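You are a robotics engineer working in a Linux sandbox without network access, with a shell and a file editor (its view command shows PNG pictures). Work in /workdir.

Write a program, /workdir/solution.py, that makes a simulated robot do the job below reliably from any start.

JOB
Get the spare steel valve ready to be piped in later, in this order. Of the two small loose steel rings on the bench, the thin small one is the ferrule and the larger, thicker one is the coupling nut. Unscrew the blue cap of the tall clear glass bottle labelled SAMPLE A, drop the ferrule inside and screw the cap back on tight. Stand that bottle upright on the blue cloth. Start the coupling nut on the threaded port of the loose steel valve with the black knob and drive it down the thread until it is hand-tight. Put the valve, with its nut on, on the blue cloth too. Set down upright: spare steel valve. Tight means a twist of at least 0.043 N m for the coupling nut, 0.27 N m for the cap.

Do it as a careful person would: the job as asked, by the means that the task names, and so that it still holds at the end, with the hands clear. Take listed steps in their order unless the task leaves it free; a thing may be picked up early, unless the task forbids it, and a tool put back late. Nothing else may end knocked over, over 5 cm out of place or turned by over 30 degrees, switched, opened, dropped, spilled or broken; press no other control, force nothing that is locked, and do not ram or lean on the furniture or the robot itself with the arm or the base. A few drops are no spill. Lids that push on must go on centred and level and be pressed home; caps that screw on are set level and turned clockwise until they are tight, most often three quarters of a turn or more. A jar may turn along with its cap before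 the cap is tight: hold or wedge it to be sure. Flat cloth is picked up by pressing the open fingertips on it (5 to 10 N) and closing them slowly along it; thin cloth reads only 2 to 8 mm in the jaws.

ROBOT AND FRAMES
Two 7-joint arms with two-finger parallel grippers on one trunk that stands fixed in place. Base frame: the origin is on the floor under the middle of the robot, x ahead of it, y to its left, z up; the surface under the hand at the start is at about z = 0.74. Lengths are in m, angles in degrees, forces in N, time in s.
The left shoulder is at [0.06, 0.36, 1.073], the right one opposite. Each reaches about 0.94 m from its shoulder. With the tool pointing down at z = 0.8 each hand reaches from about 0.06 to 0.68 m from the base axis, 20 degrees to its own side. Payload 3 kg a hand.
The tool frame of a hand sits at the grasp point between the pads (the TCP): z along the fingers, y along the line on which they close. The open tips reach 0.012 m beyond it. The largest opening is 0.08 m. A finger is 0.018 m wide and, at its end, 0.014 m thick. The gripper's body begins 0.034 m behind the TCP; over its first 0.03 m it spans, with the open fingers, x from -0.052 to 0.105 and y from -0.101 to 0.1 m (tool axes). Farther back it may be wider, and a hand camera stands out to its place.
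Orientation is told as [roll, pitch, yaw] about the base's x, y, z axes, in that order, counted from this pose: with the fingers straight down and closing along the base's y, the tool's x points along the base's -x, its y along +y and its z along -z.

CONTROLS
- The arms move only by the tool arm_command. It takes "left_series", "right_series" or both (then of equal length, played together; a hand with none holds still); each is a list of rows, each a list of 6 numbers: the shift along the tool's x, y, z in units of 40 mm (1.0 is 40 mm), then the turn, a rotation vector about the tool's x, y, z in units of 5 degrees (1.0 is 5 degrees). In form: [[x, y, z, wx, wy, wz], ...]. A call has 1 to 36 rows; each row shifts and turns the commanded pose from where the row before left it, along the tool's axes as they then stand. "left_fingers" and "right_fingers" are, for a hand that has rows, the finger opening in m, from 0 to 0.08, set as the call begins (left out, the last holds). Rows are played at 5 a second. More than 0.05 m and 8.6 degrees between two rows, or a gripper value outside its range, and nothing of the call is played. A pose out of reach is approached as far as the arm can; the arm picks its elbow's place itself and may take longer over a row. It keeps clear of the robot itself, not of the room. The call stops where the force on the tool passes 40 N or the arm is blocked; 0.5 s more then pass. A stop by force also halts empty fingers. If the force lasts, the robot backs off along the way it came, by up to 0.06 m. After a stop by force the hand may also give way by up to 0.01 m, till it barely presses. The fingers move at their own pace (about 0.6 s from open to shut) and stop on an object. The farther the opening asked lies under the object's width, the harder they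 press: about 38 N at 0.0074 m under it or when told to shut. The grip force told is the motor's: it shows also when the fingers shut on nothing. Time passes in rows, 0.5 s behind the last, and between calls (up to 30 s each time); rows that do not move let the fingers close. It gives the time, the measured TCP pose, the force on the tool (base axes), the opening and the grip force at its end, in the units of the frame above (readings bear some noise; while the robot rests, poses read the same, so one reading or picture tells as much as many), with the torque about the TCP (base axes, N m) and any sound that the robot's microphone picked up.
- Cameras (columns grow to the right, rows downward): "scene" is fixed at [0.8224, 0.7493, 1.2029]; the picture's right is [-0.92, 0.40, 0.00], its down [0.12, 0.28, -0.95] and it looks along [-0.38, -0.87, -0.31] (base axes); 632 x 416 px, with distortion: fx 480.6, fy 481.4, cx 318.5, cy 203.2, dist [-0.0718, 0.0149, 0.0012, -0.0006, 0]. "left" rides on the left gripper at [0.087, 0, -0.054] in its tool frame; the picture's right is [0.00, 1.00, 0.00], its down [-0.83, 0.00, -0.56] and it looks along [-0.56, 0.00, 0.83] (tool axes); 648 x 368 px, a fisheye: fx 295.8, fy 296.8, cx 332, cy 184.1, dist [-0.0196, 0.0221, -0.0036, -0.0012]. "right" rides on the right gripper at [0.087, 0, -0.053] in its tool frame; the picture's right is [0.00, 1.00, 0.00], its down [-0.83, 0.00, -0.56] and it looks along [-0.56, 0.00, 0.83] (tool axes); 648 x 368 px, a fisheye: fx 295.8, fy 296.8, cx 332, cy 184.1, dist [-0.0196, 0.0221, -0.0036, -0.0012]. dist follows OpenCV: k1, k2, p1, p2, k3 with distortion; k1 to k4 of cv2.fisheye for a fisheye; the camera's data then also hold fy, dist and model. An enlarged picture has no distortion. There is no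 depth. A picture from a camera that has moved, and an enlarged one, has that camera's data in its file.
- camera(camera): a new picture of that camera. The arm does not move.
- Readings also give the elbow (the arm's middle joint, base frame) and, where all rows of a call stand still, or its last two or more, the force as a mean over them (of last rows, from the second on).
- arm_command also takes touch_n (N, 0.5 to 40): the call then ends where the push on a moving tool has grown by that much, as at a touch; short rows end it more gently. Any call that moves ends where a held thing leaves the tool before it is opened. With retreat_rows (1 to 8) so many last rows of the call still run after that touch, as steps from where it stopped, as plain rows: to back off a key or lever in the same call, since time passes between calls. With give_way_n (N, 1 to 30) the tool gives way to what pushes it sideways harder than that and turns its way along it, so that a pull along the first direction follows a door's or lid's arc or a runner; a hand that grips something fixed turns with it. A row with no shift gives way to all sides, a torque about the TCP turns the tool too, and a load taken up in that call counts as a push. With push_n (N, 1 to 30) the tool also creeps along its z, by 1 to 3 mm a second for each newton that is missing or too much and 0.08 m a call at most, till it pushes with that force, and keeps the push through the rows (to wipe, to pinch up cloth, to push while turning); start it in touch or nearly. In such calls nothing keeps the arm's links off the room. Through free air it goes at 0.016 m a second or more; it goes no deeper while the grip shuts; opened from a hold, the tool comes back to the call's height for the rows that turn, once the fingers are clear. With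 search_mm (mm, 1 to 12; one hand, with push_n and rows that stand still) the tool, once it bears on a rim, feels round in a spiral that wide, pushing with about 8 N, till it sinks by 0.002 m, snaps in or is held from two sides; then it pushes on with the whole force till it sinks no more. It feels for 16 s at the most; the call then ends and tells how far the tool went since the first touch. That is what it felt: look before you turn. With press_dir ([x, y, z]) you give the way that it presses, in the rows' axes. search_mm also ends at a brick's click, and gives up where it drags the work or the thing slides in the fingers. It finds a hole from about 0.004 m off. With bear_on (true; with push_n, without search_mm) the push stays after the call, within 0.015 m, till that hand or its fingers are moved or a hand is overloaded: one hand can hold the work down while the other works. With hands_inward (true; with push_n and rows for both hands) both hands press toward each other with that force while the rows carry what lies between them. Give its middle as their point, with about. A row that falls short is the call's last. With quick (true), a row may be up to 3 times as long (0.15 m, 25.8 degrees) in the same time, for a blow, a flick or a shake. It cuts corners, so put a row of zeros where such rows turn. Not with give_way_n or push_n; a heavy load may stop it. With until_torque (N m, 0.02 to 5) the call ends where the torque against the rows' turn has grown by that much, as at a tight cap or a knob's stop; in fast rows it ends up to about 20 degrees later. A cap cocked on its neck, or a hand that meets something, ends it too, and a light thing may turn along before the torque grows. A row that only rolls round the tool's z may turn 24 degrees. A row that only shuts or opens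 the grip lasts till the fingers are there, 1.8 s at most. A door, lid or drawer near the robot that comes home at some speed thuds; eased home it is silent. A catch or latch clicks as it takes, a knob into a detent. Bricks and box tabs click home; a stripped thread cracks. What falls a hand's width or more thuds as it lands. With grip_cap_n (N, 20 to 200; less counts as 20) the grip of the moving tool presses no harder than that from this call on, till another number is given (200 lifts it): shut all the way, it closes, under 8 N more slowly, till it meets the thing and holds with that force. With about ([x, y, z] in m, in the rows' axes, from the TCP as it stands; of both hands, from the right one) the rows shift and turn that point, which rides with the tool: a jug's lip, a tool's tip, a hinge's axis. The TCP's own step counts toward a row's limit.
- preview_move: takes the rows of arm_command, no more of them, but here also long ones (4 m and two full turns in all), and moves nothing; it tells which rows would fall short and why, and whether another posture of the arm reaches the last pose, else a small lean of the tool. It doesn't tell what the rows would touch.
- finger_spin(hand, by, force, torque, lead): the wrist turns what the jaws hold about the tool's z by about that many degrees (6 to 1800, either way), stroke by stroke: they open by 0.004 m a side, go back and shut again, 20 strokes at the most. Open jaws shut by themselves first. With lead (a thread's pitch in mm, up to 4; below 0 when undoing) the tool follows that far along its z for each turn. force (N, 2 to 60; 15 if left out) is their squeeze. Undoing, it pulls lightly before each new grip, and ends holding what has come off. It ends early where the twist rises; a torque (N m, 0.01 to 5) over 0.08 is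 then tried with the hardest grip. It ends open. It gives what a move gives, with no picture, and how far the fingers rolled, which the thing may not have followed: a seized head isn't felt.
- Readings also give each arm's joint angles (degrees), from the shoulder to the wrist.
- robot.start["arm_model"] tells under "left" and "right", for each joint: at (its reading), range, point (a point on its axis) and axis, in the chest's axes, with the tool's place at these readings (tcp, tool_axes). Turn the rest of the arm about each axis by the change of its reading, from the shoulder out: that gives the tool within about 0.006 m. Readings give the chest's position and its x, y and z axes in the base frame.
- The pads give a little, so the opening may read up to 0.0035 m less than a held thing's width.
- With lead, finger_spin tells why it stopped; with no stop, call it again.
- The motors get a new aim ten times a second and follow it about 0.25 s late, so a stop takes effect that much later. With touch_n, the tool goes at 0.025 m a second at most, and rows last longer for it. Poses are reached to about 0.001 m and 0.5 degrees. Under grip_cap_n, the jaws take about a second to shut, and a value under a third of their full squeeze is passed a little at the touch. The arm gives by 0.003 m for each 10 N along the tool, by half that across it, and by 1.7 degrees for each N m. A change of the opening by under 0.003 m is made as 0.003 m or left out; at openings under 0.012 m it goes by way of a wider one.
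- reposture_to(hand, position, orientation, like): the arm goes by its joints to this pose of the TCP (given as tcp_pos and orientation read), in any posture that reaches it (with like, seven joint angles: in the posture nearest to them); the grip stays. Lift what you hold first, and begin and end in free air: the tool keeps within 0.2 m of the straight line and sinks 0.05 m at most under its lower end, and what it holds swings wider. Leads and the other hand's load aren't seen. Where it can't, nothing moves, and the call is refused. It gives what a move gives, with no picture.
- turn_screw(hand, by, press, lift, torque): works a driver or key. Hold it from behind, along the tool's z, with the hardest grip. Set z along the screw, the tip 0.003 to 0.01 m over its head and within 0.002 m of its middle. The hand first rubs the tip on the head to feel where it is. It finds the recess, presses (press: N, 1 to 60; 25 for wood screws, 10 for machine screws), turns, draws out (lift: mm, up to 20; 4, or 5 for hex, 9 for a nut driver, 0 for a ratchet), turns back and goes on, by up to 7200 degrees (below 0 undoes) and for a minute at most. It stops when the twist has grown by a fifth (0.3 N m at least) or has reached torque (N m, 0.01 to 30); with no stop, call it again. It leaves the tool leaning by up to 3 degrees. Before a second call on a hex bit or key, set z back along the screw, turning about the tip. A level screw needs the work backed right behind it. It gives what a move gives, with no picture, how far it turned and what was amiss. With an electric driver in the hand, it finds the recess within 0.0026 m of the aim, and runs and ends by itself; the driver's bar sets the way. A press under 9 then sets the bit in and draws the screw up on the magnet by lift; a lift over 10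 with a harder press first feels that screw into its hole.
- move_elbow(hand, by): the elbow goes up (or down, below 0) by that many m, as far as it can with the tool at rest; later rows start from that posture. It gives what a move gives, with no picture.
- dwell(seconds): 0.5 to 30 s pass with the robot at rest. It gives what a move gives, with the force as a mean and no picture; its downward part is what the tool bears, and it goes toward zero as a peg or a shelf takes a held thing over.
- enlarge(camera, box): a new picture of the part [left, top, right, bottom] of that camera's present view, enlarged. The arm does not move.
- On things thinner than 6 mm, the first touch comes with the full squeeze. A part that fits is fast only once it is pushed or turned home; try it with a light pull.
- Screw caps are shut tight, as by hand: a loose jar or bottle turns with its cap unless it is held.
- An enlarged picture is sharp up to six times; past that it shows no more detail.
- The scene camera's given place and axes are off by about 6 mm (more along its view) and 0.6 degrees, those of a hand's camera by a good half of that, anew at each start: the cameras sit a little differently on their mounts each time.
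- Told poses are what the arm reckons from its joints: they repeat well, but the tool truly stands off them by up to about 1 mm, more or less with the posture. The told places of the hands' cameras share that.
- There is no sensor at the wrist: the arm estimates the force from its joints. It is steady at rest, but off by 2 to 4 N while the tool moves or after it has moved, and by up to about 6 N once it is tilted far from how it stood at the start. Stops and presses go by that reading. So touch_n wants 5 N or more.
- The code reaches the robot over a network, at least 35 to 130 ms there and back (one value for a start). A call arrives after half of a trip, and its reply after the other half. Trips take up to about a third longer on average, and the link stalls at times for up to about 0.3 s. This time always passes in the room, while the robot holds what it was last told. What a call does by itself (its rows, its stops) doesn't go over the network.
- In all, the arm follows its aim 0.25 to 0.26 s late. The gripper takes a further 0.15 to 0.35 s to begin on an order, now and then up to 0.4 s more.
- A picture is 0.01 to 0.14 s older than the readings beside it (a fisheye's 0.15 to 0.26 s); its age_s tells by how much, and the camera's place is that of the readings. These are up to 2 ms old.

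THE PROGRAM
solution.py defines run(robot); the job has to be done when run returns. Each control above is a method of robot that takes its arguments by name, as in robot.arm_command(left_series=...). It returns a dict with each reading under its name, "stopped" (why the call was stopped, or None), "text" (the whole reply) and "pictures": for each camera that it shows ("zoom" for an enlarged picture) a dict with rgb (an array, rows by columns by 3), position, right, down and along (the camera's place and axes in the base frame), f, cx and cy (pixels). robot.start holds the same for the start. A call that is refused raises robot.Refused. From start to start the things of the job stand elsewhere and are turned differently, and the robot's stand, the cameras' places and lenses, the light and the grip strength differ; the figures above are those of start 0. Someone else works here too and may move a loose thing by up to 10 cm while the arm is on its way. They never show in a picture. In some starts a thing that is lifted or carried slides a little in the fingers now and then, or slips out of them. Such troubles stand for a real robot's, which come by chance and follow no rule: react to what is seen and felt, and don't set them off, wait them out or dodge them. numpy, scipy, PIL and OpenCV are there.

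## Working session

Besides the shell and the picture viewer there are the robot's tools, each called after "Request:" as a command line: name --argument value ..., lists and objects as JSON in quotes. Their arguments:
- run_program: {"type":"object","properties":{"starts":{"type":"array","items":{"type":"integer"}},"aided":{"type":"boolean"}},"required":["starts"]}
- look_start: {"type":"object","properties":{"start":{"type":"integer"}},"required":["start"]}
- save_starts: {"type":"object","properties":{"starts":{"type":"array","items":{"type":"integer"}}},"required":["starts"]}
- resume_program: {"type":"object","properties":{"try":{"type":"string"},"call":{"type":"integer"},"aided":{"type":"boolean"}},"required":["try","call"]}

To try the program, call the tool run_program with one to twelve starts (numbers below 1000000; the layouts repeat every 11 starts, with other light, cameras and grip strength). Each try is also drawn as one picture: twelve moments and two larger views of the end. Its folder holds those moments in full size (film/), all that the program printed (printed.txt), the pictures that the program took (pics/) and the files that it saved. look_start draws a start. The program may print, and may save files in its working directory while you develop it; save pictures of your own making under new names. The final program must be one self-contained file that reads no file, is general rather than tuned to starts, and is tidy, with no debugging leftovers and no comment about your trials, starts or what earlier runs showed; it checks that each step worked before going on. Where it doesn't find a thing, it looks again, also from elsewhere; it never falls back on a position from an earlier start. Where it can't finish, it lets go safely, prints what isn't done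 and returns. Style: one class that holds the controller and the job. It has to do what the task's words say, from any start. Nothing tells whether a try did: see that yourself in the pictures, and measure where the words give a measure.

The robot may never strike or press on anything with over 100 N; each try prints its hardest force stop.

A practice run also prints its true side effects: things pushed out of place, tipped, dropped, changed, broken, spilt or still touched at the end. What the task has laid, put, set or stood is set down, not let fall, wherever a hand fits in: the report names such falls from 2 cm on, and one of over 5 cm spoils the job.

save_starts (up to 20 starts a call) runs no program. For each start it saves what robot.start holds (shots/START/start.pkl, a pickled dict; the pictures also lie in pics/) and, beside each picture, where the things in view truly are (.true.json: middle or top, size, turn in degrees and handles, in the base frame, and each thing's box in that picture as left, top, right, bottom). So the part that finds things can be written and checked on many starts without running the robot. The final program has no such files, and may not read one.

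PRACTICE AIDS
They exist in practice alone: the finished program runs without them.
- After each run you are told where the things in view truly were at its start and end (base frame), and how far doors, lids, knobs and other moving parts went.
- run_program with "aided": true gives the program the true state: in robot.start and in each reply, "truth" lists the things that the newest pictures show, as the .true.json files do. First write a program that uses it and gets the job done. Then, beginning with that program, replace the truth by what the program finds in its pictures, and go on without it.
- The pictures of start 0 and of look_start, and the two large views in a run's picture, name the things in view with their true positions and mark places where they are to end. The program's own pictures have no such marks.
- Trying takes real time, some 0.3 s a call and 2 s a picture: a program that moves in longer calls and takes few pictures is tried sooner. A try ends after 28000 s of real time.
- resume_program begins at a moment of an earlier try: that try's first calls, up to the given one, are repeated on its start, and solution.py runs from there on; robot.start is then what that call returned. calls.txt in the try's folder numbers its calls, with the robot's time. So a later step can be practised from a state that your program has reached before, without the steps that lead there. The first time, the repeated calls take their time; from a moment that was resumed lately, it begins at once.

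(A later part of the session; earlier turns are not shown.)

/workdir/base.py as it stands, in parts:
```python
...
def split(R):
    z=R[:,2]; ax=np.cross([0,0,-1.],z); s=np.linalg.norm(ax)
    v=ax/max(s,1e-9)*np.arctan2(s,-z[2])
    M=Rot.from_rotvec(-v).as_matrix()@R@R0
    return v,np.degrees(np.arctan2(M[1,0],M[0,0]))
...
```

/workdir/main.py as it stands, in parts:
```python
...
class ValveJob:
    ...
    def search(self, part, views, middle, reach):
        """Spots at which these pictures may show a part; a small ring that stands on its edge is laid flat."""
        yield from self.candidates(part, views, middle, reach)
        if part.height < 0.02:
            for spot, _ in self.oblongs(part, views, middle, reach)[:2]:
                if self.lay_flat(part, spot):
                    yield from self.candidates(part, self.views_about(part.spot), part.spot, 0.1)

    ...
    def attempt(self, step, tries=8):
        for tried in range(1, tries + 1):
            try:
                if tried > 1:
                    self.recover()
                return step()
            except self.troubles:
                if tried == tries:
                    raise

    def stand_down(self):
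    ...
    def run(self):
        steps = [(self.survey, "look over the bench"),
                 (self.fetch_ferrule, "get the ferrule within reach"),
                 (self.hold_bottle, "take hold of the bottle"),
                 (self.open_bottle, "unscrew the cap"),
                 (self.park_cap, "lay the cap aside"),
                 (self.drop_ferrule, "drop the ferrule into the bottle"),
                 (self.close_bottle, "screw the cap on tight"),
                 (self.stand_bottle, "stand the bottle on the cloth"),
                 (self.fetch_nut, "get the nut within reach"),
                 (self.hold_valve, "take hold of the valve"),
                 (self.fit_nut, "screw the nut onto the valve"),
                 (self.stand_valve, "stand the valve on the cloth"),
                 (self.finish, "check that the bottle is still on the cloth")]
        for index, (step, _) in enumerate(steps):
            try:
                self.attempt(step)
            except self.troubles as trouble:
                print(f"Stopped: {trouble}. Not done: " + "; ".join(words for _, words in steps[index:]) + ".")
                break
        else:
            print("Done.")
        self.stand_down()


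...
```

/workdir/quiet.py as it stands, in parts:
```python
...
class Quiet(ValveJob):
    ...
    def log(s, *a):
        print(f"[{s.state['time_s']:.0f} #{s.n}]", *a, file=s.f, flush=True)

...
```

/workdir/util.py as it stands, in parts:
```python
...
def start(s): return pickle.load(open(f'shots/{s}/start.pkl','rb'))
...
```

```bash
cd /workdir && cat > cmpd.py <<'E'
import sys,re,numpy as np
def rd(d):
    L=[l.split() for l in open(f'runs/{d}/calls.txt') if re.match(r'\d+ ',l)]
    return [(int(b[0]),float(b[1]),b[3],round(float(b[1])-float(a[1]),1)) for a,b in zip([['0','0']]+L,L)]
A,B=rd(sys.argv[1]),rd(sys.argv[2])
lg={}
for l in open(f'runs/{sys.argv[2]}/log.txt'):
    m=re.match(r'\[\d+ #(\d+)\]    (.*)',l)
    if m: lg[int(m[1])]=m[2][:70]
D=np.zeros((len(A)+1,len(B)+1)); D[:,0]=np.arange(len(A)+1)*1.0; D[0]=np.arange(len(B)+1)*1.0
c=lambda a,b:(0 if a[2]==b[2] else 9)+min(abs(a[3]-b[3]),2.5)
for i,a in enumerate(A):
    for j,b in enumerate(B): D[i+1,j+1]=min(D[i,j]+c(a,b),D[i,j+1]+1,D[i+1,j]+1)
i,j=len(A),len(B); out=[]
while i and j:
    if abs(D[i,j]-D[i-1,j-1]-c(A[i-1],B[j-1]))<1e-9:
        i-=1;j-=1
        if abs(A[i][3]-B[j][3])>0.35 and A[i][2]=='arm_command': out.append(f'dt {A[i][0]} {A[i][3]} vs {B[j][3]} {lg.get(B[j][0])}')
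    elif abs(D[i,j]-D[i-1,j]-1)<1e-9: i-=1; out.append(f'extra {A[i]} after {lg.get(B[j-1][0])}')
    else: j-=1; out.append(f'missing {B[j]} {lg.get(B[j][0])}')
print('\n'.join(out[::-1]))
E
python cmpd.py 039_start61 040_start61
```

```text
dt 31 2.5 vs 3.1 R move<views_from<survey_views<survey 9 {'fingers': 0.08} [0.6001, 0.0
dt 35 2.1 vs 2.9 R move<views_from<survey_views<survey 8 {'fingers': 0.08} [0.7396, -0.
dt 48 3.3 vs 2.5 R move<go<hover<hover_over 10 {'fingers': 0.08} [0.5866, -0.3856, 0.98
dt 57 2.3 vs 1.5 R move<go<hover<hover_over 5 {'fingers': 0.08} [0.4383, -0.2716, 0.990
dt 110 2.0 vs 1.6 R grip<regrip<unscrew<open_bottle 3 {'fingers': 0.0} [0.4777, -0.2417,
extra (120, 223.7, 'arm_command', 0.8) after R move<go<regrip<unscrew 1  [0.477, -0.2416, 0.8771] [-0.2, -0.1, 46.3
dt 123 2.0 vs 2.5 R grip<regrip<unscrew<open_bottle 3 {'fingers': 0.06} [0.479, -0.2413,
dt 145 4.5 vs 3.7 R move<go<hover<hover_over 16 {'fingers': 0.08} [0.7284, -0.2949, 0.99
missing (152, 295.7, 'arm_command', 0.7) R move<go<take<take_ring 1  [0.7283, -0.2947, 0.7546] [0.0, 0.2, 95.5]
extra (157, 308.7, 'arm_command', 0.7) after R move<go<drop_ferrule<wrapped 5 {'touch_n': 8} [0.4769, -0.2413, 0.89
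dt 160 5.3 vs 4.7 R move<go<bottle_floor<ferrule_inside 20  [0.537, -0.2315, 0.9442] [0.
dt 166 7.8 vs 7.0 R move<go<hover<hover_over 17 {'touch_n': 12} [0.5631, -0.3876, 0.8272
dt 171 1.7 vs 2.2 R grip<take<take_ring<fasten 3 {'fingers': 0.0} [0.5601, -0.3897, 0.75
missing (175, 355.4, 'arm_command', 8.9) R seat<fasten<close_bottle<wrapped 3 {'push_n': 8, 'search_mm': 4} [0.
extra (176, 354.8, 'arm_command', 5.1) after R seat<fasten<close_bottle<wrapped 3 {'push_n': 8, 'search_mm': 4} [0.
dt 179 2.1 vs 1.5 R grip<regrip<screw_down<screw_down 3 {'fingers': 0.0} [0.4777, -0.240
dt 180 4.9 vs 5.4 R twist<screw_down<screw_down<fasten 22 {'push_n': 5, 'until_torque': 
dt 185 5.3 vs 4.9 R twist<screw_down<screw_down<fasten 22 {'push_n': 5, 'until_torque': 
dt 199 1.3 vs 2.2 R twist<screw_down<screw_down<fasten 15 {'push_n': 5, 'until_torque': 
extra (216, 440.8, 'arm_command', 0.7) after R move<go<take<pick 2  [0.4767, -0.2417, 0.8742] [-0.1, 0.3, 105.9] F 
dt 237 3.2 vs 3.9 R move<go<hover<hover_over 13 {'fingers': 0.08} [0.7794, -0.354, 0.990
dt 238 8.3 vs 9.1 R move<go<hover<hover_over 20 {'touch_n': 12} [0.8784, -0.3554, 0.8213
dt 252 3.7 vs 4.6 R move<go<hover<hover_over 20 {'fingers': 0.08} [0.7797, -0.3624, 0.99
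dt 257 4.1 vs 3.5 R move<go<hover<hover_over 14 {'fingers': 0.08} [0.4376, -0.4043, 0.99
dt 258 4.8 vs 4.1 R move<go<hover<hover_over 9 {'touch_n': 12} [0.4088, -0.3995, 0.9075]
dt 286 2.2 vs 1.7 R grip<take<pick<shift 3 {'fingers': 0.0} [0.4075, -0.3986, 0.8386] [0
dt 289 3.3 vs 2.9 R move<touch_down<put_down<shift 16 {'touch_n': 5} [0.4002, -0.4397, 0
dt 328 3.0 vs 4.0 R seat<fasten<fit_nut<wrapped 3 {'push_n': 8, 'search_mm': 4} [0.3978,
dt 331 2.0 vs 1.6 R grip<regrip<screw_down<screw_down 3 {'fingers': 0.0} [0.3971, -0.439
dt 337 3.3 vs 3.7 R twist<screw_down<screw_down<fasten 14 {'push_n': 5, 'until_torque': 
dt 343 2.2 vs 1.7 R grip<regrip<screw_down<screw_down 3 {'fingers': 0.045} [0.3972, -0.4
dt 347 3.3 vs 4.2 R twist<screw_down<screw_down<fasten 14 {'push_n': 5, 'until_torque': 
dt 348 1.8 vs 2.4 R grip<regrip<screw_down<screw_down 3 {'fingers': 0.045} [0.3969, -0.4
dt 352 3.5 vs 4.1 R twist<screw_down<screw_down<fasten 14 {'push_n': 5, 'until_torque': 
dt 353 1.7 vs 2.2 R grip<regrip<screw_down<screw_down 3 {'fingers': 0.045} [0.3968, -0.4
dt 357 3.8 vs 3.3 R twist<screw_down<screw_down<fasten 14 {'push_n': 5, 'until_torque': 
dt 358 1.9 vs 2.4 R grip<regrip<screw_down<screw_down 3 {'fingers': 0.045} [0.3969, -0.4
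dt 367 2.8 vs 2.4 R twist<screw_down<screw_down<fasten 14 {'push_n': 5, 'until_torque': 
dt 372 1.9 vs 1.5 R grip<fasten<fit_nut<wrapped 3 {'fingers': 0.06} [0.3968, -0.4397, 0.
dt 390 2.7 vs 2.3 R move<go<hover<hover_over 9 {'fingers': 0.08} [0.429, -0.4475, 0.9898
dt 399 6.4 vs 5.9 R move<go<carry<put_down 27  [0.3727, -0.0999, 0.8601] [0.0, -0.2, 70.
dt 404 1.2 vs 1.6 R move<go<hover<hover_over 5 {'fingers': 0.08} [0.3729, -0.1008, 0.990
dt 409 2.3 vs 2.8 R move<views_from<views_about<on_cloth 11 {'fingers': 0.08} [0.4265, -
dt 417 3.6 vs 3.1 R move<go<hover<hover_over 13 {'fingers': 0.08} [0.3723, -0.1001, 0.98
dt 421 2.4 vs 2.0 R move<go<valve_stance<stand_valve 7  [0.3722, -0.1001, 0.9896] [0.2, 
```

```bash
cd /workdir && cat > solution.py <<'E'
def run(robot):
    print(robot.start.get("stopped"))
    print([l for l in robot.start["text"].split("\n") if l.startswith("right_") and "joint" not in l or "force" in l])
E
```

```text
(no output)
```

Request:
resume_program --try "039_start61" --call 199 --aided true

```text
start 61: the program ran to its end; ended at 414 s after 0 calls; force stops 0; side effects: reagent bottle is still touched; reagent bottle/cap is still touched; picture: runs/041_start61/film.png
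truly, at the start (base frame, m): lab bottle middle [0.587, -0.384, 0.808], turned 0.0 degrees; steel ferrule middle [0.731, -0.294, 0.744], turned 78.0 degrees; wiping cloth middle [0.417, -0.052, 0.741], its own corners [[0.294, 0.074, 0.741], [0.29, -0.165, 0.741], [0.531, -0.172, 0.741], [0.536, 0.067, 0.741]], 100% lying open; spare angle valve middle [0.439, -0.269, 0.79], turned 6.0 degrees; front organiser lid middle [0.697, 0.077, 0.896], turned to -0.0 degrees (shut 0.0, open 100.0); cap middle [0.587, -0.384, 0.869], turned 0.0 degrees; second organiser lid middle [0.754, 0.077, 0.896], turned to -0.0 degrees (shut 0.0, open 100.0); lid middle [0.59, 0.16, 0.829], turned -90.0 degrees; spare valve knob middle [0.385, -0.278, 0.764], turned to -0.0 degrees (shut 0.0, open 180.0); third organiser lid middle [0.811, 0.077, 0.896], turned to -0.0 degrees (shut 0.0, open 100.0); lid middle [0.59, 0.24, 0.829], turned -90.0 degrees; silica sand jar middle [0.59, 0.16, 0.786], turned -90.0 degrees; rear organiser lid middle [0.868, 0.077, 0.896], turned to -0.0 degrees (shut 0.0, open 100.0)
truly, at the end (base frame, m): lab bottle middle [0.48, -0.241, 0.808], turned -3.0 degrees; steel ferrule middle [0.478, -0.24, 0.749], turned 82.0 degrees; wiping cloth middle [0.417, -0.052, 0.741], its own corners [[0.294, 0.074, 0.741], [0.29, -0.165, 0.741], [0.531, -0.172, 0.741], [0.536, 0.067, 0.741]], 100% lying open; spare angle valve middle [0.406, -0.397, 0.79], turned 46.0 degrees; cap middle [0.48, -0.241, 0.869], turned -43.0 degrees; marker pen middle [0.655, -0.175, 0.749], turned -82.0 degrees; spare valve knob middle [0.37, -0.439, 0.764], turned to 0.0 degrees (shut 0.0, open 180.0); method sheet middle [0.783, -0.346, 0.74], its own corners [[0.656, -0.253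, 0.74], [0.653, -0.435, 0.74], [0.91, -0.439, 0.74], [0.913, -0.257, 0.74]], 100% lying open; ultrasonic cleaner start key middle [0.754, -0.493, 0.815], slid to -0.0 (shut 0.0, open 0.002); soapy water tray middle [0.578, -0.6, 0.761], turned -90.0 degrees; spare lead plug middle [0.784, -0.458, 0.748], turned -90.0 degrees; front organiser lid middle [0.697, 0.077, 0.896], turned to -0.0 degrees (shut 0.0, open 100.0); label sheet middle [0.86, -0.137, 0.741], its own corners [[0.791, -0.091, 0.74], [0.78, -0.16, 0.74], [0.928, -0.183, 0.74], [0.939, -0.114, 0.74]], 100% lying open; silica sand jar middle [0.59, 0.16, 0.786], turned -90.0 degrees; lid middle [0.59, 0.16, 0.829], turned -90.0 degrees; second organiser lid middle [0.754, 0.077, 0.896], turned to -0.0 degrees (shut 0.0, open 100.0)
truly, parts that move: front organiser lid turns from 0 (shut) to 100 (open) degrees: -0 at the start, -0 to -0 on the way, -0 at the end; second organiser lid turns from 0 (shut) to 100 (open) degrees: -0 at the start, -0 to -0 on the way, -0 at the end; spare valve knob turns from 0 (shut) to 180 (open) degrees: -0 at the start, -0 to -0 on the way, 0 at the end; third organiser lid turns from 0 (shut) to 100 (open) degrees: -0 at the start, -0 to -0 on the way, -0 at the end; rear organiser lid turns from 0 (shut) to 100 (open) degrees: -0 at the start, -0 to -0 on the way, -0 at the end; ultrasonic cleaner start key slides from 0 (shut) to 2 (open) mm: -0 at the start, -0 to -0 on the way, -0 at the end; ultrasonic cleaner lid turns from 0 (shut) to 100 (open) degrees: -0 at the start, -0 to -0 on the way, -0 at the end; lower rod holder bolt turns from 0 (shut) to 360 (open) degrees: 0 at the start, 0 to 0 on the way, 0 at the end
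stopped in row 3 (right hand): the torque grew by the amount asked; the commanded pose is now the measured one
['left_wrist_force: [0.6, -0.8, -2.6]', 'left_gripper_force: 31.6', 'right_tcp_pos: [0.4787, -0.2406, 0.8725]', 'right_orientation: [-0.1, -0.3, 152.8]', 'right_wrist_force: [-0.9, -0.2, -3.0]', 'right_torque: [-0.05, -0.08, -0.16]', 'right_grip_width: 0.047', 'right_gripper_force: 32.3', 'right_elbow: [0.1579, -0.3399, 1.3841]']
```

Request:
resume_program --try "039_start61" --call 371 --aided true

```text
start 61: the program ran to its end; ended at 746 s after 0 calls; force stops 1, the hardest at 40 N; side effects: spare valve is still touched; coupling nut is still touched; picture: runs/042_start61/film.png
truly, at the start (base frame, m): lab bottle middle [0.587, -0.384, 0.808], turned 0.0 degrees; steel ferrule middle [0.731, -0.294, 0.744], turned 78.0 degrees; wiping cloth middle [0.417, -0.052, 0.741], its own corners [[0.294, 0.074, 0.741], [0.29, -0.165, 0.741], [0.531, -0.172, 0.741], [0.536, 0.067, 0.741]], 100% lying open; spare angle valve middle [0.439, -0.269, 0.79], turned 6.0 degrees; front organiser lid middle [0.697, 0.077, 0.896], turned to -0.0 degrees (shut 0.0, open 100.0); cap middle [0.587, -0.384, 0.869], turned 0.0 degrees; second organiser lid middle [0.754, 0.077, 0.896], turned to -0.0 degrees (shut 0.0, open 100.0); lid middle [0.59, 0.16, 0.829], turned -90.0 degrees; spare valve knob middle [0.385, -0.278, 0.764], turned to -0.0 degrees (shut 0.0, open 180.0); third organiser lid middle [0.811, 0.077, 0.896], turned to -0.0 degrees (shut 0.0, open 100.0); lid middle [0.59, 0.24, 0.829], turned -90.0 degrees; silica sand jar middle [0.59, 0.16, 0.786], turned -90.0 degrees; rear organiser lid middle [0.868, 0.077,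 0.896], turned to -0.0 degrees (shut 0.0, open 100.0)
truly, at the end (base frame, m): lab bottle middle [0.469, -0.004, 0.809], turned -8.0 degrees; wiping cloth middle [0.417, -0.052, 0.741], its own corners [[0.294, 0.074, 0.741], [0.29, -0.165, 0.741], [0.531, -0.172, 0.741], [0.536, 0.067, 0.741]], 100% lying open; spare angle valve middle [0.395, -0.441, 0.79], turned 158.0 degrees; coupling nut middle [0.397, -0.439, 0.835], turned 87.0 degrees; spare valve knob middle [0.447, -0.46, 0.764], turned to 0.0 degrees (shut 0.0, open 180.0); soapy water tray middle [0.578, -0.6, 0.761], turned -90.0 degrees; lab thermometer middle [0.31, -0.75, 0.745], turned -90.0 degrees; ultrasonic cleaner start key middle [0.754, -0.493, 0.815], slid to -0.0 (shut 0.0, open 0.002); marker pen middle [0.655, -0.175, 0.749], turned -82.0 degrees; foam pad middle [0.762, -0.584, 0.882]; ultrasonic cleaner lid middle [0.762, -0.596, 0.867], turned to -0.0 degrees (shut 0.0, open 100.0); spare lead plug middle [0.784, -0.458, 0.748], turned -90.0 degrees; slit foam collar middle [0.765, -0.586, 0.907]; method sheet middle [0.784, -0.346, 0.74], its own corners [[0.657, -0.253, 0.74], [0.654, -0.435, 0.74], [0.911, -0.439, 0.74], [0.914, -0.257, 0.74]], 100% lying open; ultrasonic cleaner middle [0.771, -0.594, 0.802], turned -91.0 degrees; cap middle [0.469, -0.004, 0.87], turned -49.0 degrees
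truly, parts that move: front organiser lid turns from 0 (shut) to 100 (open) degrees: -0 at the start, -0 to -0 on the way, -0 at the end; second organiser lid turns from 0 (shut) to 100 (open) degrees: -0 at the start, -0 to -0 on the way, -0 at the end; spare valve knob turns from 0 (shut) to 180 (open) degrees: -0 at the start, -0 to -0 on the way, 0 at the end; third organiser lid turns from 0 (shut) to 100 (open) degrees: -0 at the start, -0 to -0 on the way, -0 at the end; rear organiser lid turns from 0 (shut) to 100 (open) degrees: -0 at the start, -0 to -0 on the way, -0 at the end; ultrasonic cleaner start key slides from 0 (shut) to 2 (open) mm: -0 at the start, -0 to -0 on the way, -0 at the end; ultrasonic cleaner lid turns from 0 (shut) to 100 (open) degrees: -0 at the start, -0 to -0 on the way, -0 at the end; furnace lab jack knob turns from 0 (shut) to 5040 (open) degrees: -0 at the start, -0 to -0 on the way, -0 at the end
stopped in row 3 (right hand): the torque grew by the amount asked; the commanded pose is now the measured one
['left_wrist_force: [2.2, -0.6, -4.1]', 'left_gripper_force: 32.8', 'right_tcp_pos: [0.397, -0.4395, 0.8416]', 'right_orientation: [0.1, 0.0, 122.8]', 'right_wrist_force: [1.5, 0.6, 0.2]', 'right_torque: [-0.03, 0.15, -0.01]', 'right_grip_width: 0.0315', 'right_gripper_force: 32.3', 'right_elbow: [0.1259, -0.3779, 1.3921]']
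```

```bash
cd /workdir && awk '{match($0,/#[0-9]+/); n=substr($0,RSTART+1,RLENGTH-1)+0; if((n>=199&&n<=208)||(n>=318&&n<=329)||(n>=369&&n<=380)) print}' runs/040_start61/log.txt | cut -c1-230
```

```text
[416 #199]    R grip<fasten<close_bottle<wrapped 3 {'fingers': 0.075} [0.4773, -0.2411, 0.8746] [0.4, 0.0, 150.1] F [-1.7, 0.8, -2.4] Tz 0.0 w 0.0749  
[418 #201]    R move<go<watch<close_bottle 7 {'fingers': 0.08} [0.4774, -0.2409, 0.9441] [0.1, 0.1, 101.0] F [-2.5, 1.6, -2.5] Tz -0.04 w 0.0799  
[419 #203] SIGHT bottle [ 0.4758 -0.241 ] guess [ 0.477 -0.241] true ([0.479, -0.241, 0.808], 0)
[419 #203] STEP stand_bottle
[421 #204]    L grip<withdraw_left<stand_on_cloth<stand_bottle 3 {'fingers': 0.08} [0.4782, -0.2381, 0.7979] [-3.8, 88.9, 95.8] F [-0.4, -1.2, -2.5] Tz 0.2 w 0.0796  
[423 #205]    L move<withdraw_left<stand_on_cloth<stand_bottle 9  [0.4663, -0.1726, 0.7971] [-11.8, 88.1, 89.0] F [0.9, -1.4, -5.1] Tz 0.08 w 0.0796  
[425 #206]    L move<withdraw_left<stand_on_cloth<stand_bottle 9  [0.4609, -0.1432, 0.9992] [3.0, 80.1, 104.3] F [1.3, -0.7, -3.2] Tz 0.02 w 0.0796  
[432 #207]    L move<rest<withdraw_left<stand_on_cloth 25  [0.352, 0.4487, 1.1524] [0.3, -0.2, -0.1] F [-0.1, -1.8, 0.5] Tz 0.09 w 0.0796  
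[641 #318]    R move<touch_down<take<take_ring 8 {'touch_n': 5} [0.8033, -0.3645, 0.7534] [0.0, 0.0, 59.7] F [-0.4, 0.3, 0.4] Tz 0.08 w 0.0599 STOP stopped in row 7 (right hand): the force on the tool changed by as much as was ask
[642 #319]    R move<go<take<take_ring 1  [0.8035, -0.3644, 0.7544] [0.0, 0.0, 59.7] F [-0.3, -0.7, -0.7] Tz 0.07 w 0.0599  
[643 #320]    R grip<take<take_ring<fasten 3 {'fingers': 0.0} [0.803, -0.3645, 0.7543] [0.0, 0.0, 59.7] F [0.2, -0.7, -0.6] Tz 0.07 w 0.032  
[645 #321]    R move<go<carry<seat 4  [0.8025, -0.3646, 0.7737] [0.0, 0.0, 59.7] F [-0.3, 1.7, -1.9] Tz -0.02 w 0.032  
[653 #322]    R move<go<carry<seat 36  [0.4242, -0.4349, 0.8955] [0.2, 0.0, 86.9] F [-1.5, -1.1, -3.8] Tz -0.08 w 0.0319  
[654 #323]    R move<go<carry<seat 3  [0.3969, -0.4399, 0.8761] [0.1, 0.0, 89.2] F [-0.8, -0.5, -2.5] Tz -0.06 w 0.0319  
[655 #324]    R move<go<seat<fasten 4 {'touch_n': 8} [0.3965, -0.4405, 0.8596] [0.1, 0.0, 89.2] F [-0.6, 1.1, -2.2] Tz 0.04 w 0.0319  
[657 #325]    R move<touch_down<seat<fasten 10 {'touch_n': 5} [0.3972, -0.4405, 0.8537] [0.1, 0.0, 89.2] F [-0.6, 0.4, -1.6] Tz 0.05 w 0.0319 STOP stopped in row 6 (right hand): the force on the tool changed by as much as was aske
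[661 #326]    R seat<fasten<fit_nut<wrapped 3 {'push_n': 8, 'search_mm': 4} [0.3978, -0.4392, 0.8444] [0.2, 0.4, 88.7] F [0.7, 0.3, -1.7] Tz 0.0 w 0.0315 STOP stopped in row 3 (right hand): it sank and bears again, or is held from
[662 #327]    R grip<regrip<screw_down<screw_down 3 {'fingers': 0.045} [0.3979, -0.4392, 0.8444] [0.2, 0.3, 88.7] F [0.3, 0.3, -1.9] Tz 0.0 w 0.0445  
[664 #328]    R move<go<regrip<screw_down 5  [0.3961, -0.4402, 0.8449] [0.2, 0.0, 124.0] F [-0.5, 0.5, -1.5] Tz 0.06 w 0.0445  
[666 #329]    R grip<regrip<screw_down<screw_down 3 {'fingers': 0.0} [0.3971, -0.4396, 0.8455] [0.2, 0.1, 124.1] F [2.0, 2.1, -1.9] Tz 0.03 w 0.0313  
[749 #369]    R twist<screw_down<screw_down<fasten 15 {'push_n': 5, 'until_torque': 0.3} [0.3968, -0.4397, 0.8417] [-0.1, -0.1, 120.9] F [1.0, 0.9, -1.1] Tz -0.05 w 0.0317 STOP stopped in row 4 (right hand): the torque grew by the
[749 #369] TURNED nut 530
[750 #370]    R grip<fasten<fit_nut<wrapped 3 {'fingers': 0.06} [0.3968, -0.4397, 0.8417] [-0.1, -0.1, 120.9] F [0.5, 1.0, -1.2] Tz -0.04 w 0.0596  
[752 #372]    R move<go<watch<fit_nut 5 {'fingers': 0.08} [0.3957, -0.4396, 0.9117] [0.2, 0.1, 89.3] F [1.6, -0.7, -1.8] Tz -0.13 w 0.0796  
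[753 #374] SIGHT valve [ 0.3942 -0.4399] guess [ 0.396 -0.44 ] true ([0.395, -0.441, 0.79], 0)
[753 #374] STEP stand_valve
[755 #375]    L grip<withdraw_left<stand_on_cloth<stand_valve 3 {'fingers': 0.05} [0.3967, -0.4355, 0.8157] [-179.6, 85.7, -92.0] F [0.0, -1.0, -4.0] Tz 0.12 w 0.05  
[757 #376]    L move<withdraw_left<stand_on_cloth<stand_valve 6  [0.3991, -0.3907, 0.8158] [179.3, 85.7, -91.8] F [0.6, -2.5, -4.8] Tz 0.01 w 0.05  
[759 #377]    L move<withdraw_left<stand_on_cloth<stand_valve 8  [0.3997, -0.3615, 1.0005] [-0.1, 79.9, 89.0] F [-0.3, -2.7, -4.3] Tz 0.08 w 0.05  
[764 #378]    L move<rest<withdraw_left<stand_on_cloth 23  [0.3478, 0.4497, 1.1518] [-0.3, -0.1, 0.0] F [-0.7, -2.4, 0.9] Tz -0.11 w 0.05  
[766 #380]    R move<go<hover<hover_over 5 {'fingers': 0.08} [0.4295, -0.449, 0.9894] [-0.1, -0.1, 76.4] F [-1.2, 0.6, -0.7] Tz 0.01 w 0.0796  
```

Request:
resume_program --try "039_start61" --call 328 --aided true

```text
start 61: the program ran to its end; ended at 660 s after 0 calls; force stops 1, the hardest at 40 N; side effects: spare valve is still touched; coupling nut is still touched; picture: runs/043_start61/film.png
truly, at the start (base frame, m): lab bottle middle [0.587, -0.384, 0.808], turned 0.0 degrees; steel ferrule middle [0.731, -0.294, 0.744], turned 78.0 degrees; wiping cloth middle [0.417, -0.052, 0.741], its own corners [[0.294, 0.074, 0.741], [0.29, -0.165, 0.741], [0.531, -0.172, 0.741], [0.536, 0.067, 0.741]], 100% lying open; spare angle valve middle [0.439, -0.269, 0.79], turned 6.0 degrees; front organiser lid middle [0.697, 0.077, 0.896], turned to -0.0 degrees (shut 0.0, open 100.0); cap middle [0.587, -0.384, 0.869], turned 0.0 degrees; second organiser lid middle [0.754, 0.077, 0.896], turned to -0.0 degrees (shut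 0.0, open 100.0); lid middle [0.59, 0.16, 0.829], turned -90.0 degrees; spare valve knob middle [0.385, -0.278, 0.764], turned to -0.0 degrees (shut 0.0, open 180.0); third organiser lid middle [0.811, 0.077, 0.896], turned to -0.0 degrees (shut 0.0, open 100.0); lid middle [0.59, 0.24, 0.829], turned -90.0 degrees; silica sand jar middle [0.59, 0.16, 0.786], turned -90.0 degrees; rear organiser lid middle [0.868, 0.077, 0.896], turned to -0.0 degrees (shut 0.0, open 100.0)
truly, at the end (base frame, m): lab bottle middle [0.469, -0.004, 0.809], turned -8.0 degrees; wiping cloth middle [0.417, -0.052, 0.741], its own corners [[0.294, 0.074, 0.741], [0.29, -0.165, 0.741], [0.531, -0.172, 0.741], [0.536, 0.067, 0.741]], 100% lying open; spare angle valve middle [0.396, -0.441, 0.79], turned 160.0 degrees; coupling nut middle [0.398, -0.439, 0.84], turned -91.0 degrees; spare valve knob middle [0.448, -0.458, 0.764], turned to 0.0 degrees (shut 0.0, open 180.0); soapy water tray middle [0.578, -0.6, 0.761], turned -90.0 degrees; lab thermometer middle [0.31, -0.75, 0.745], turned -90.0 degrees; ultrasonic cleaner start key middle [0.754, -0.493, 0.815], slid to -0.0 (shut 0.0, open 0.002); marker pen middle [0.655, -0.175, 0.749], turned -82.0 degrees; foam pad middle [0.762, -0.584, 0.882]; ultrasonic cleaner lid middle [0.762, -0.596, 0.867], turned to -0.0 degrees (shut 0.0, open 100.0); spare lead plug middle [0.784, -0.458, 0.748], turned -90.0 degrees; slit foam collar middle [0.765, -0.586, 0.907]; method sheet middle [0.784, -0.346, 0.74], its own corners [[0.657, -0.253, 0.74], [0.654, -0.435, 0.74], [0.911, -0.439, 0.74], [0.914, -0.257, 0.74]], 100% lying open; ultrasonic cleaner middle [0.771, -0.594, 0.802], turned -91.0 degrees; cap middle [0.469, -0.004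, 0.87], turned -49.0 degrees
truly, parts that move: front organiser lid turns from 0 (shut) to 100 (open) degrees: -0 at the start, -0 to -0 on the way, -0 at the end; second organiser lid turns from 0 (shut) to 100 (open) degrees: -0 at the start, -0 to -0 on the way, -0 at the end; spare valve knob turns from 0 (shut) to 180 (open) degrees: -0 at the start, -0 to -0 on the way, 0 at the end; third organiser lid turns from 0 (shut) to 100 (open) degrees: -0 at the start, -0 to -0 on the way, -0 at the end; rear organiser lid turns from 0 (shut) to 100 (open) degrees: -0 at the start, -0 to -0 on the way, -0 at the end; ultrasonic cleaner start key slides from 0 (shut) to 2 (open) mm: -0 at the start, -0 to -0 on the way, -0 at the end; ultrasonic cleaner lid turns from 0 (shut) to 100 (open) degrees: -0 at the start, -0 to -0 on the way, -0 at the end; furnace lab jack knob turns from 0 (shut) to 5040 (open) degrees: -0 at the start, -0 to -0 on the way, -0 at the end
stopped in row 3 (right hand): the force on the tool passed its limit at 40 N (the readings are from after the stop); the commanded pose is now the measured one
['left_wrist_force: [0.3, -1.7, -3.1]', 'left_mean force: [-0.13, -0.97, -4.33]', 'left_gripper_force: 33.0', 'right_tcp_pos: [0.3976, -0.4386, 0.8462]', 'right_orientation: [-0.2, 0.0, 88.9]', 'right_wrist_force: [-1.0, 0.6, -2.8]', 'right_mean force: [-1.39, 0.67, 4.12]', 'right_torque: [-0.07, -0.02, 0.03]', 'right_grip_width: 0.0317', 'right_gripper_force: 32.8', 'right_elbow: [0.121, -0.3719, 1.3941]', 'stopped in row 3 (right hand): the force on the tool passed its limit at 40 N (the readings are from after the stop); the commanded pose is now the measured one']
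```

```bash
cd /workdir && cp main.py solution.py && cat > slips.py <<'E'
import glob,re
for f in sorted(glob.glob('runs/*/log.txt')):
    L=open(f).read().split('\n'); step=''
    for i,l in enumerate(L):
        m=re.search(r'STEP (\w+)',l)
        if m: step=m[1]
        if 'held thing left' in l and 'TROUBLE' not in l:
            p=re.search(r'\[(-?[\d.]+), (-?[\d.]+), (-?[\d.]+)\]',l)
            w=[re.search(r' w ([\d.]+)',x) for x in L[:i]]; w=[x[1] for x in w if x][-1]
            part={'0.023':'ferrule','0.024':'ferrule','0.031':'nut','0.032':'nut'}.get(w[:5],w)
            nxt=[x for x in L[i:i+400] if 'SIGHT' in x and part in x and 'true (' in x][:1]
            t=re.search(r'true \((.*)\)',nxt[0])[1] if nxt else ''
            print(f.split('/')[1],step,part,p[0],'->',t)
E
python slips.py | cut -c1-150
```

```text
026_start30 fetch_nut nut [0.8428, -0.1586, 0.7677] -> [0.93, -0.164, 0.747], 0
026_start31 drop_ferrule ferrule [0.6228, -0.2607, 0.7658] -> [0.637, -0.273, 0.744], 0
026_start32 fit_nut nut [0.7126, -0.1947, 0.7675] -> [0.695, -0.211, 0.748], 0
028_start37 stand_bottle 0.047 [0.4332, -0.0355, 0.9012] -> 
028_start37 fit_nut nut [0.3786, -0.3762, 0.8477] -> 
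030_start3 drop_ferrule 0.0228 [0.5692, -0.2925, 0.7985] -> 
030_start3 fit_nut nut [0.7774, -0.3285, 0.8092] -> [0.798, -0.322, 0.748], 0
031_start1 drop_ferrule ferrule [0.4596, -0.1395, 0.7668] -> [0.457, -0.14, 0.744], 0
031_start1 drop_ferrule ferrule [0.5364, -0.2522, 0.7937] -> [0.536, -0.247, 0.744], 0
031_start1 fit_nut nut [0.6496, -0.2304, 0.8457] -> [0.675, -0.228, 0.748], 0
031_start4 fit_nut nut [0.7187, -0.2238, 0.8322] -> [0.743, -0.217, 0.748], 0
034_start41 hold_bottle 0.0464 [0.5245, -0.1832, 0.9005] -> 
034_start41 fit_nut nut [0.5446, -0.1123, 0.8536] -> [0.558, -0.114, 0.747], 0
034_start41 fit_nut nut [0.6301, -0.1837, 0.7749] -> [0.623, -0.181, 0.747], 0
034_start41 fit_nut nut [0.5159, -0.1839, 0.8136] -> [0.52, -0.188, 0.747], 0
034_start41 fit_nut nut [0.5198, -0.1871, 0.7764] -> [0.521, -0.188, 0.747], 0
034_start42 fetch_nut nut [0.8353, -0.2532, 0.774] -> [0.869, -0.25, 0.748], 0
034_start42 fetch_nut nut [0.8689, -0.2494, 0.7738] -> [0.866, -0.248, 0.748], 0
034_start45 drop_ferrule ferrule [0.6783, -0.1998, 0.7682] -> [0.713, -0.192, 0.744], 0
034_start45 drop_ferrule 0.0229 [0.5681, -0.1478, 0.8606] -> 
034_start46 drop_ferrule 0.0227 [0.5105, -0.1607, 0.8652] -> 
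034_start46 fit_nut nut [0.704, -0.223, 0.8206] -> [0.716, -0.221, 0.748], 0
034_start49 drop_ferrule ferrule [0.6224, -0.1858, 0.7673] -> [0.648, -0.164, 0.744], 0
034_start49 drop_ferrule ferrule [0.4734, -0.1804, 0.8675] -> [0.494, -0.257, 0.752], 90
040_start53 drop_ferrule 0.0228 [0.6308, -0.1897, 0.7905] -> 
040_start54 drop_ferrule 0.0226 [0.5362, -0.1222, 0.9039] -> 
040_start56 drop_ferrule 0.0228 [0.7349, -0.1809, 0.7681] -> 
040_start59 drop_ferrule ferrule [0.6617, -0.1766, 0.7666] -> [0.696, -0.17, 0.744], 0
040_start59 stand_bottle 0.0458 [0.428, 0.0525, 0.9006] -> 
```

```bash
cd /workdir && grep -l -i "crack" runs/*/log.txt | head; python - <<'E'
s=open('main.py').read()
old='''            except self.troubles:
                if tried == tries:
                    raise
'''
new='''            except self.troubles as trouble:
                if tried == tries:
                    raise
                print(f"Trying again, since {trouble}.")
'''
assert s.count(old)==1
open('main.py','w').write(s.replace(old,new))
E
python - <<'E'
import ast,re
s=open('/workdir/main.py').read(); t=ast.parse(s)
names=[n.name for c in t.body if isinstance(c,ast.ClassDef) for n in c.body if isinstance(n,ast.FunctionDef)]
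print('unused methods',[n for n in names if len(re.findall(r'\b'+n+r'\b',s))<2])
consts=[x.id for n in t.body if isinstance(n,ast.Assign) for x in n.targets]
print('unused constants',[n for n in consts if len(re.findall(r'\b'+n+r'\b',s))<2])
attrs=set(re.findall(r'self\.(\w+)',s)); print('once',[a for a in attrs if len(re.findall(r'\b'+a+r'\b',s))<2])
print('classes',[c.name for c in t.body if isinstance(c,ast.ClassDef)], 'file io', re.findall(r'\bopen\(|pickle|truth|imread|imwrite',s))
E
cp main.py old/main_cw7b.py; cp main.py solution.py; python -c "import solution"
```

```text
unused methods ['__init__']
unused constants []
once []
classes ['ValveJob'] file io []
```

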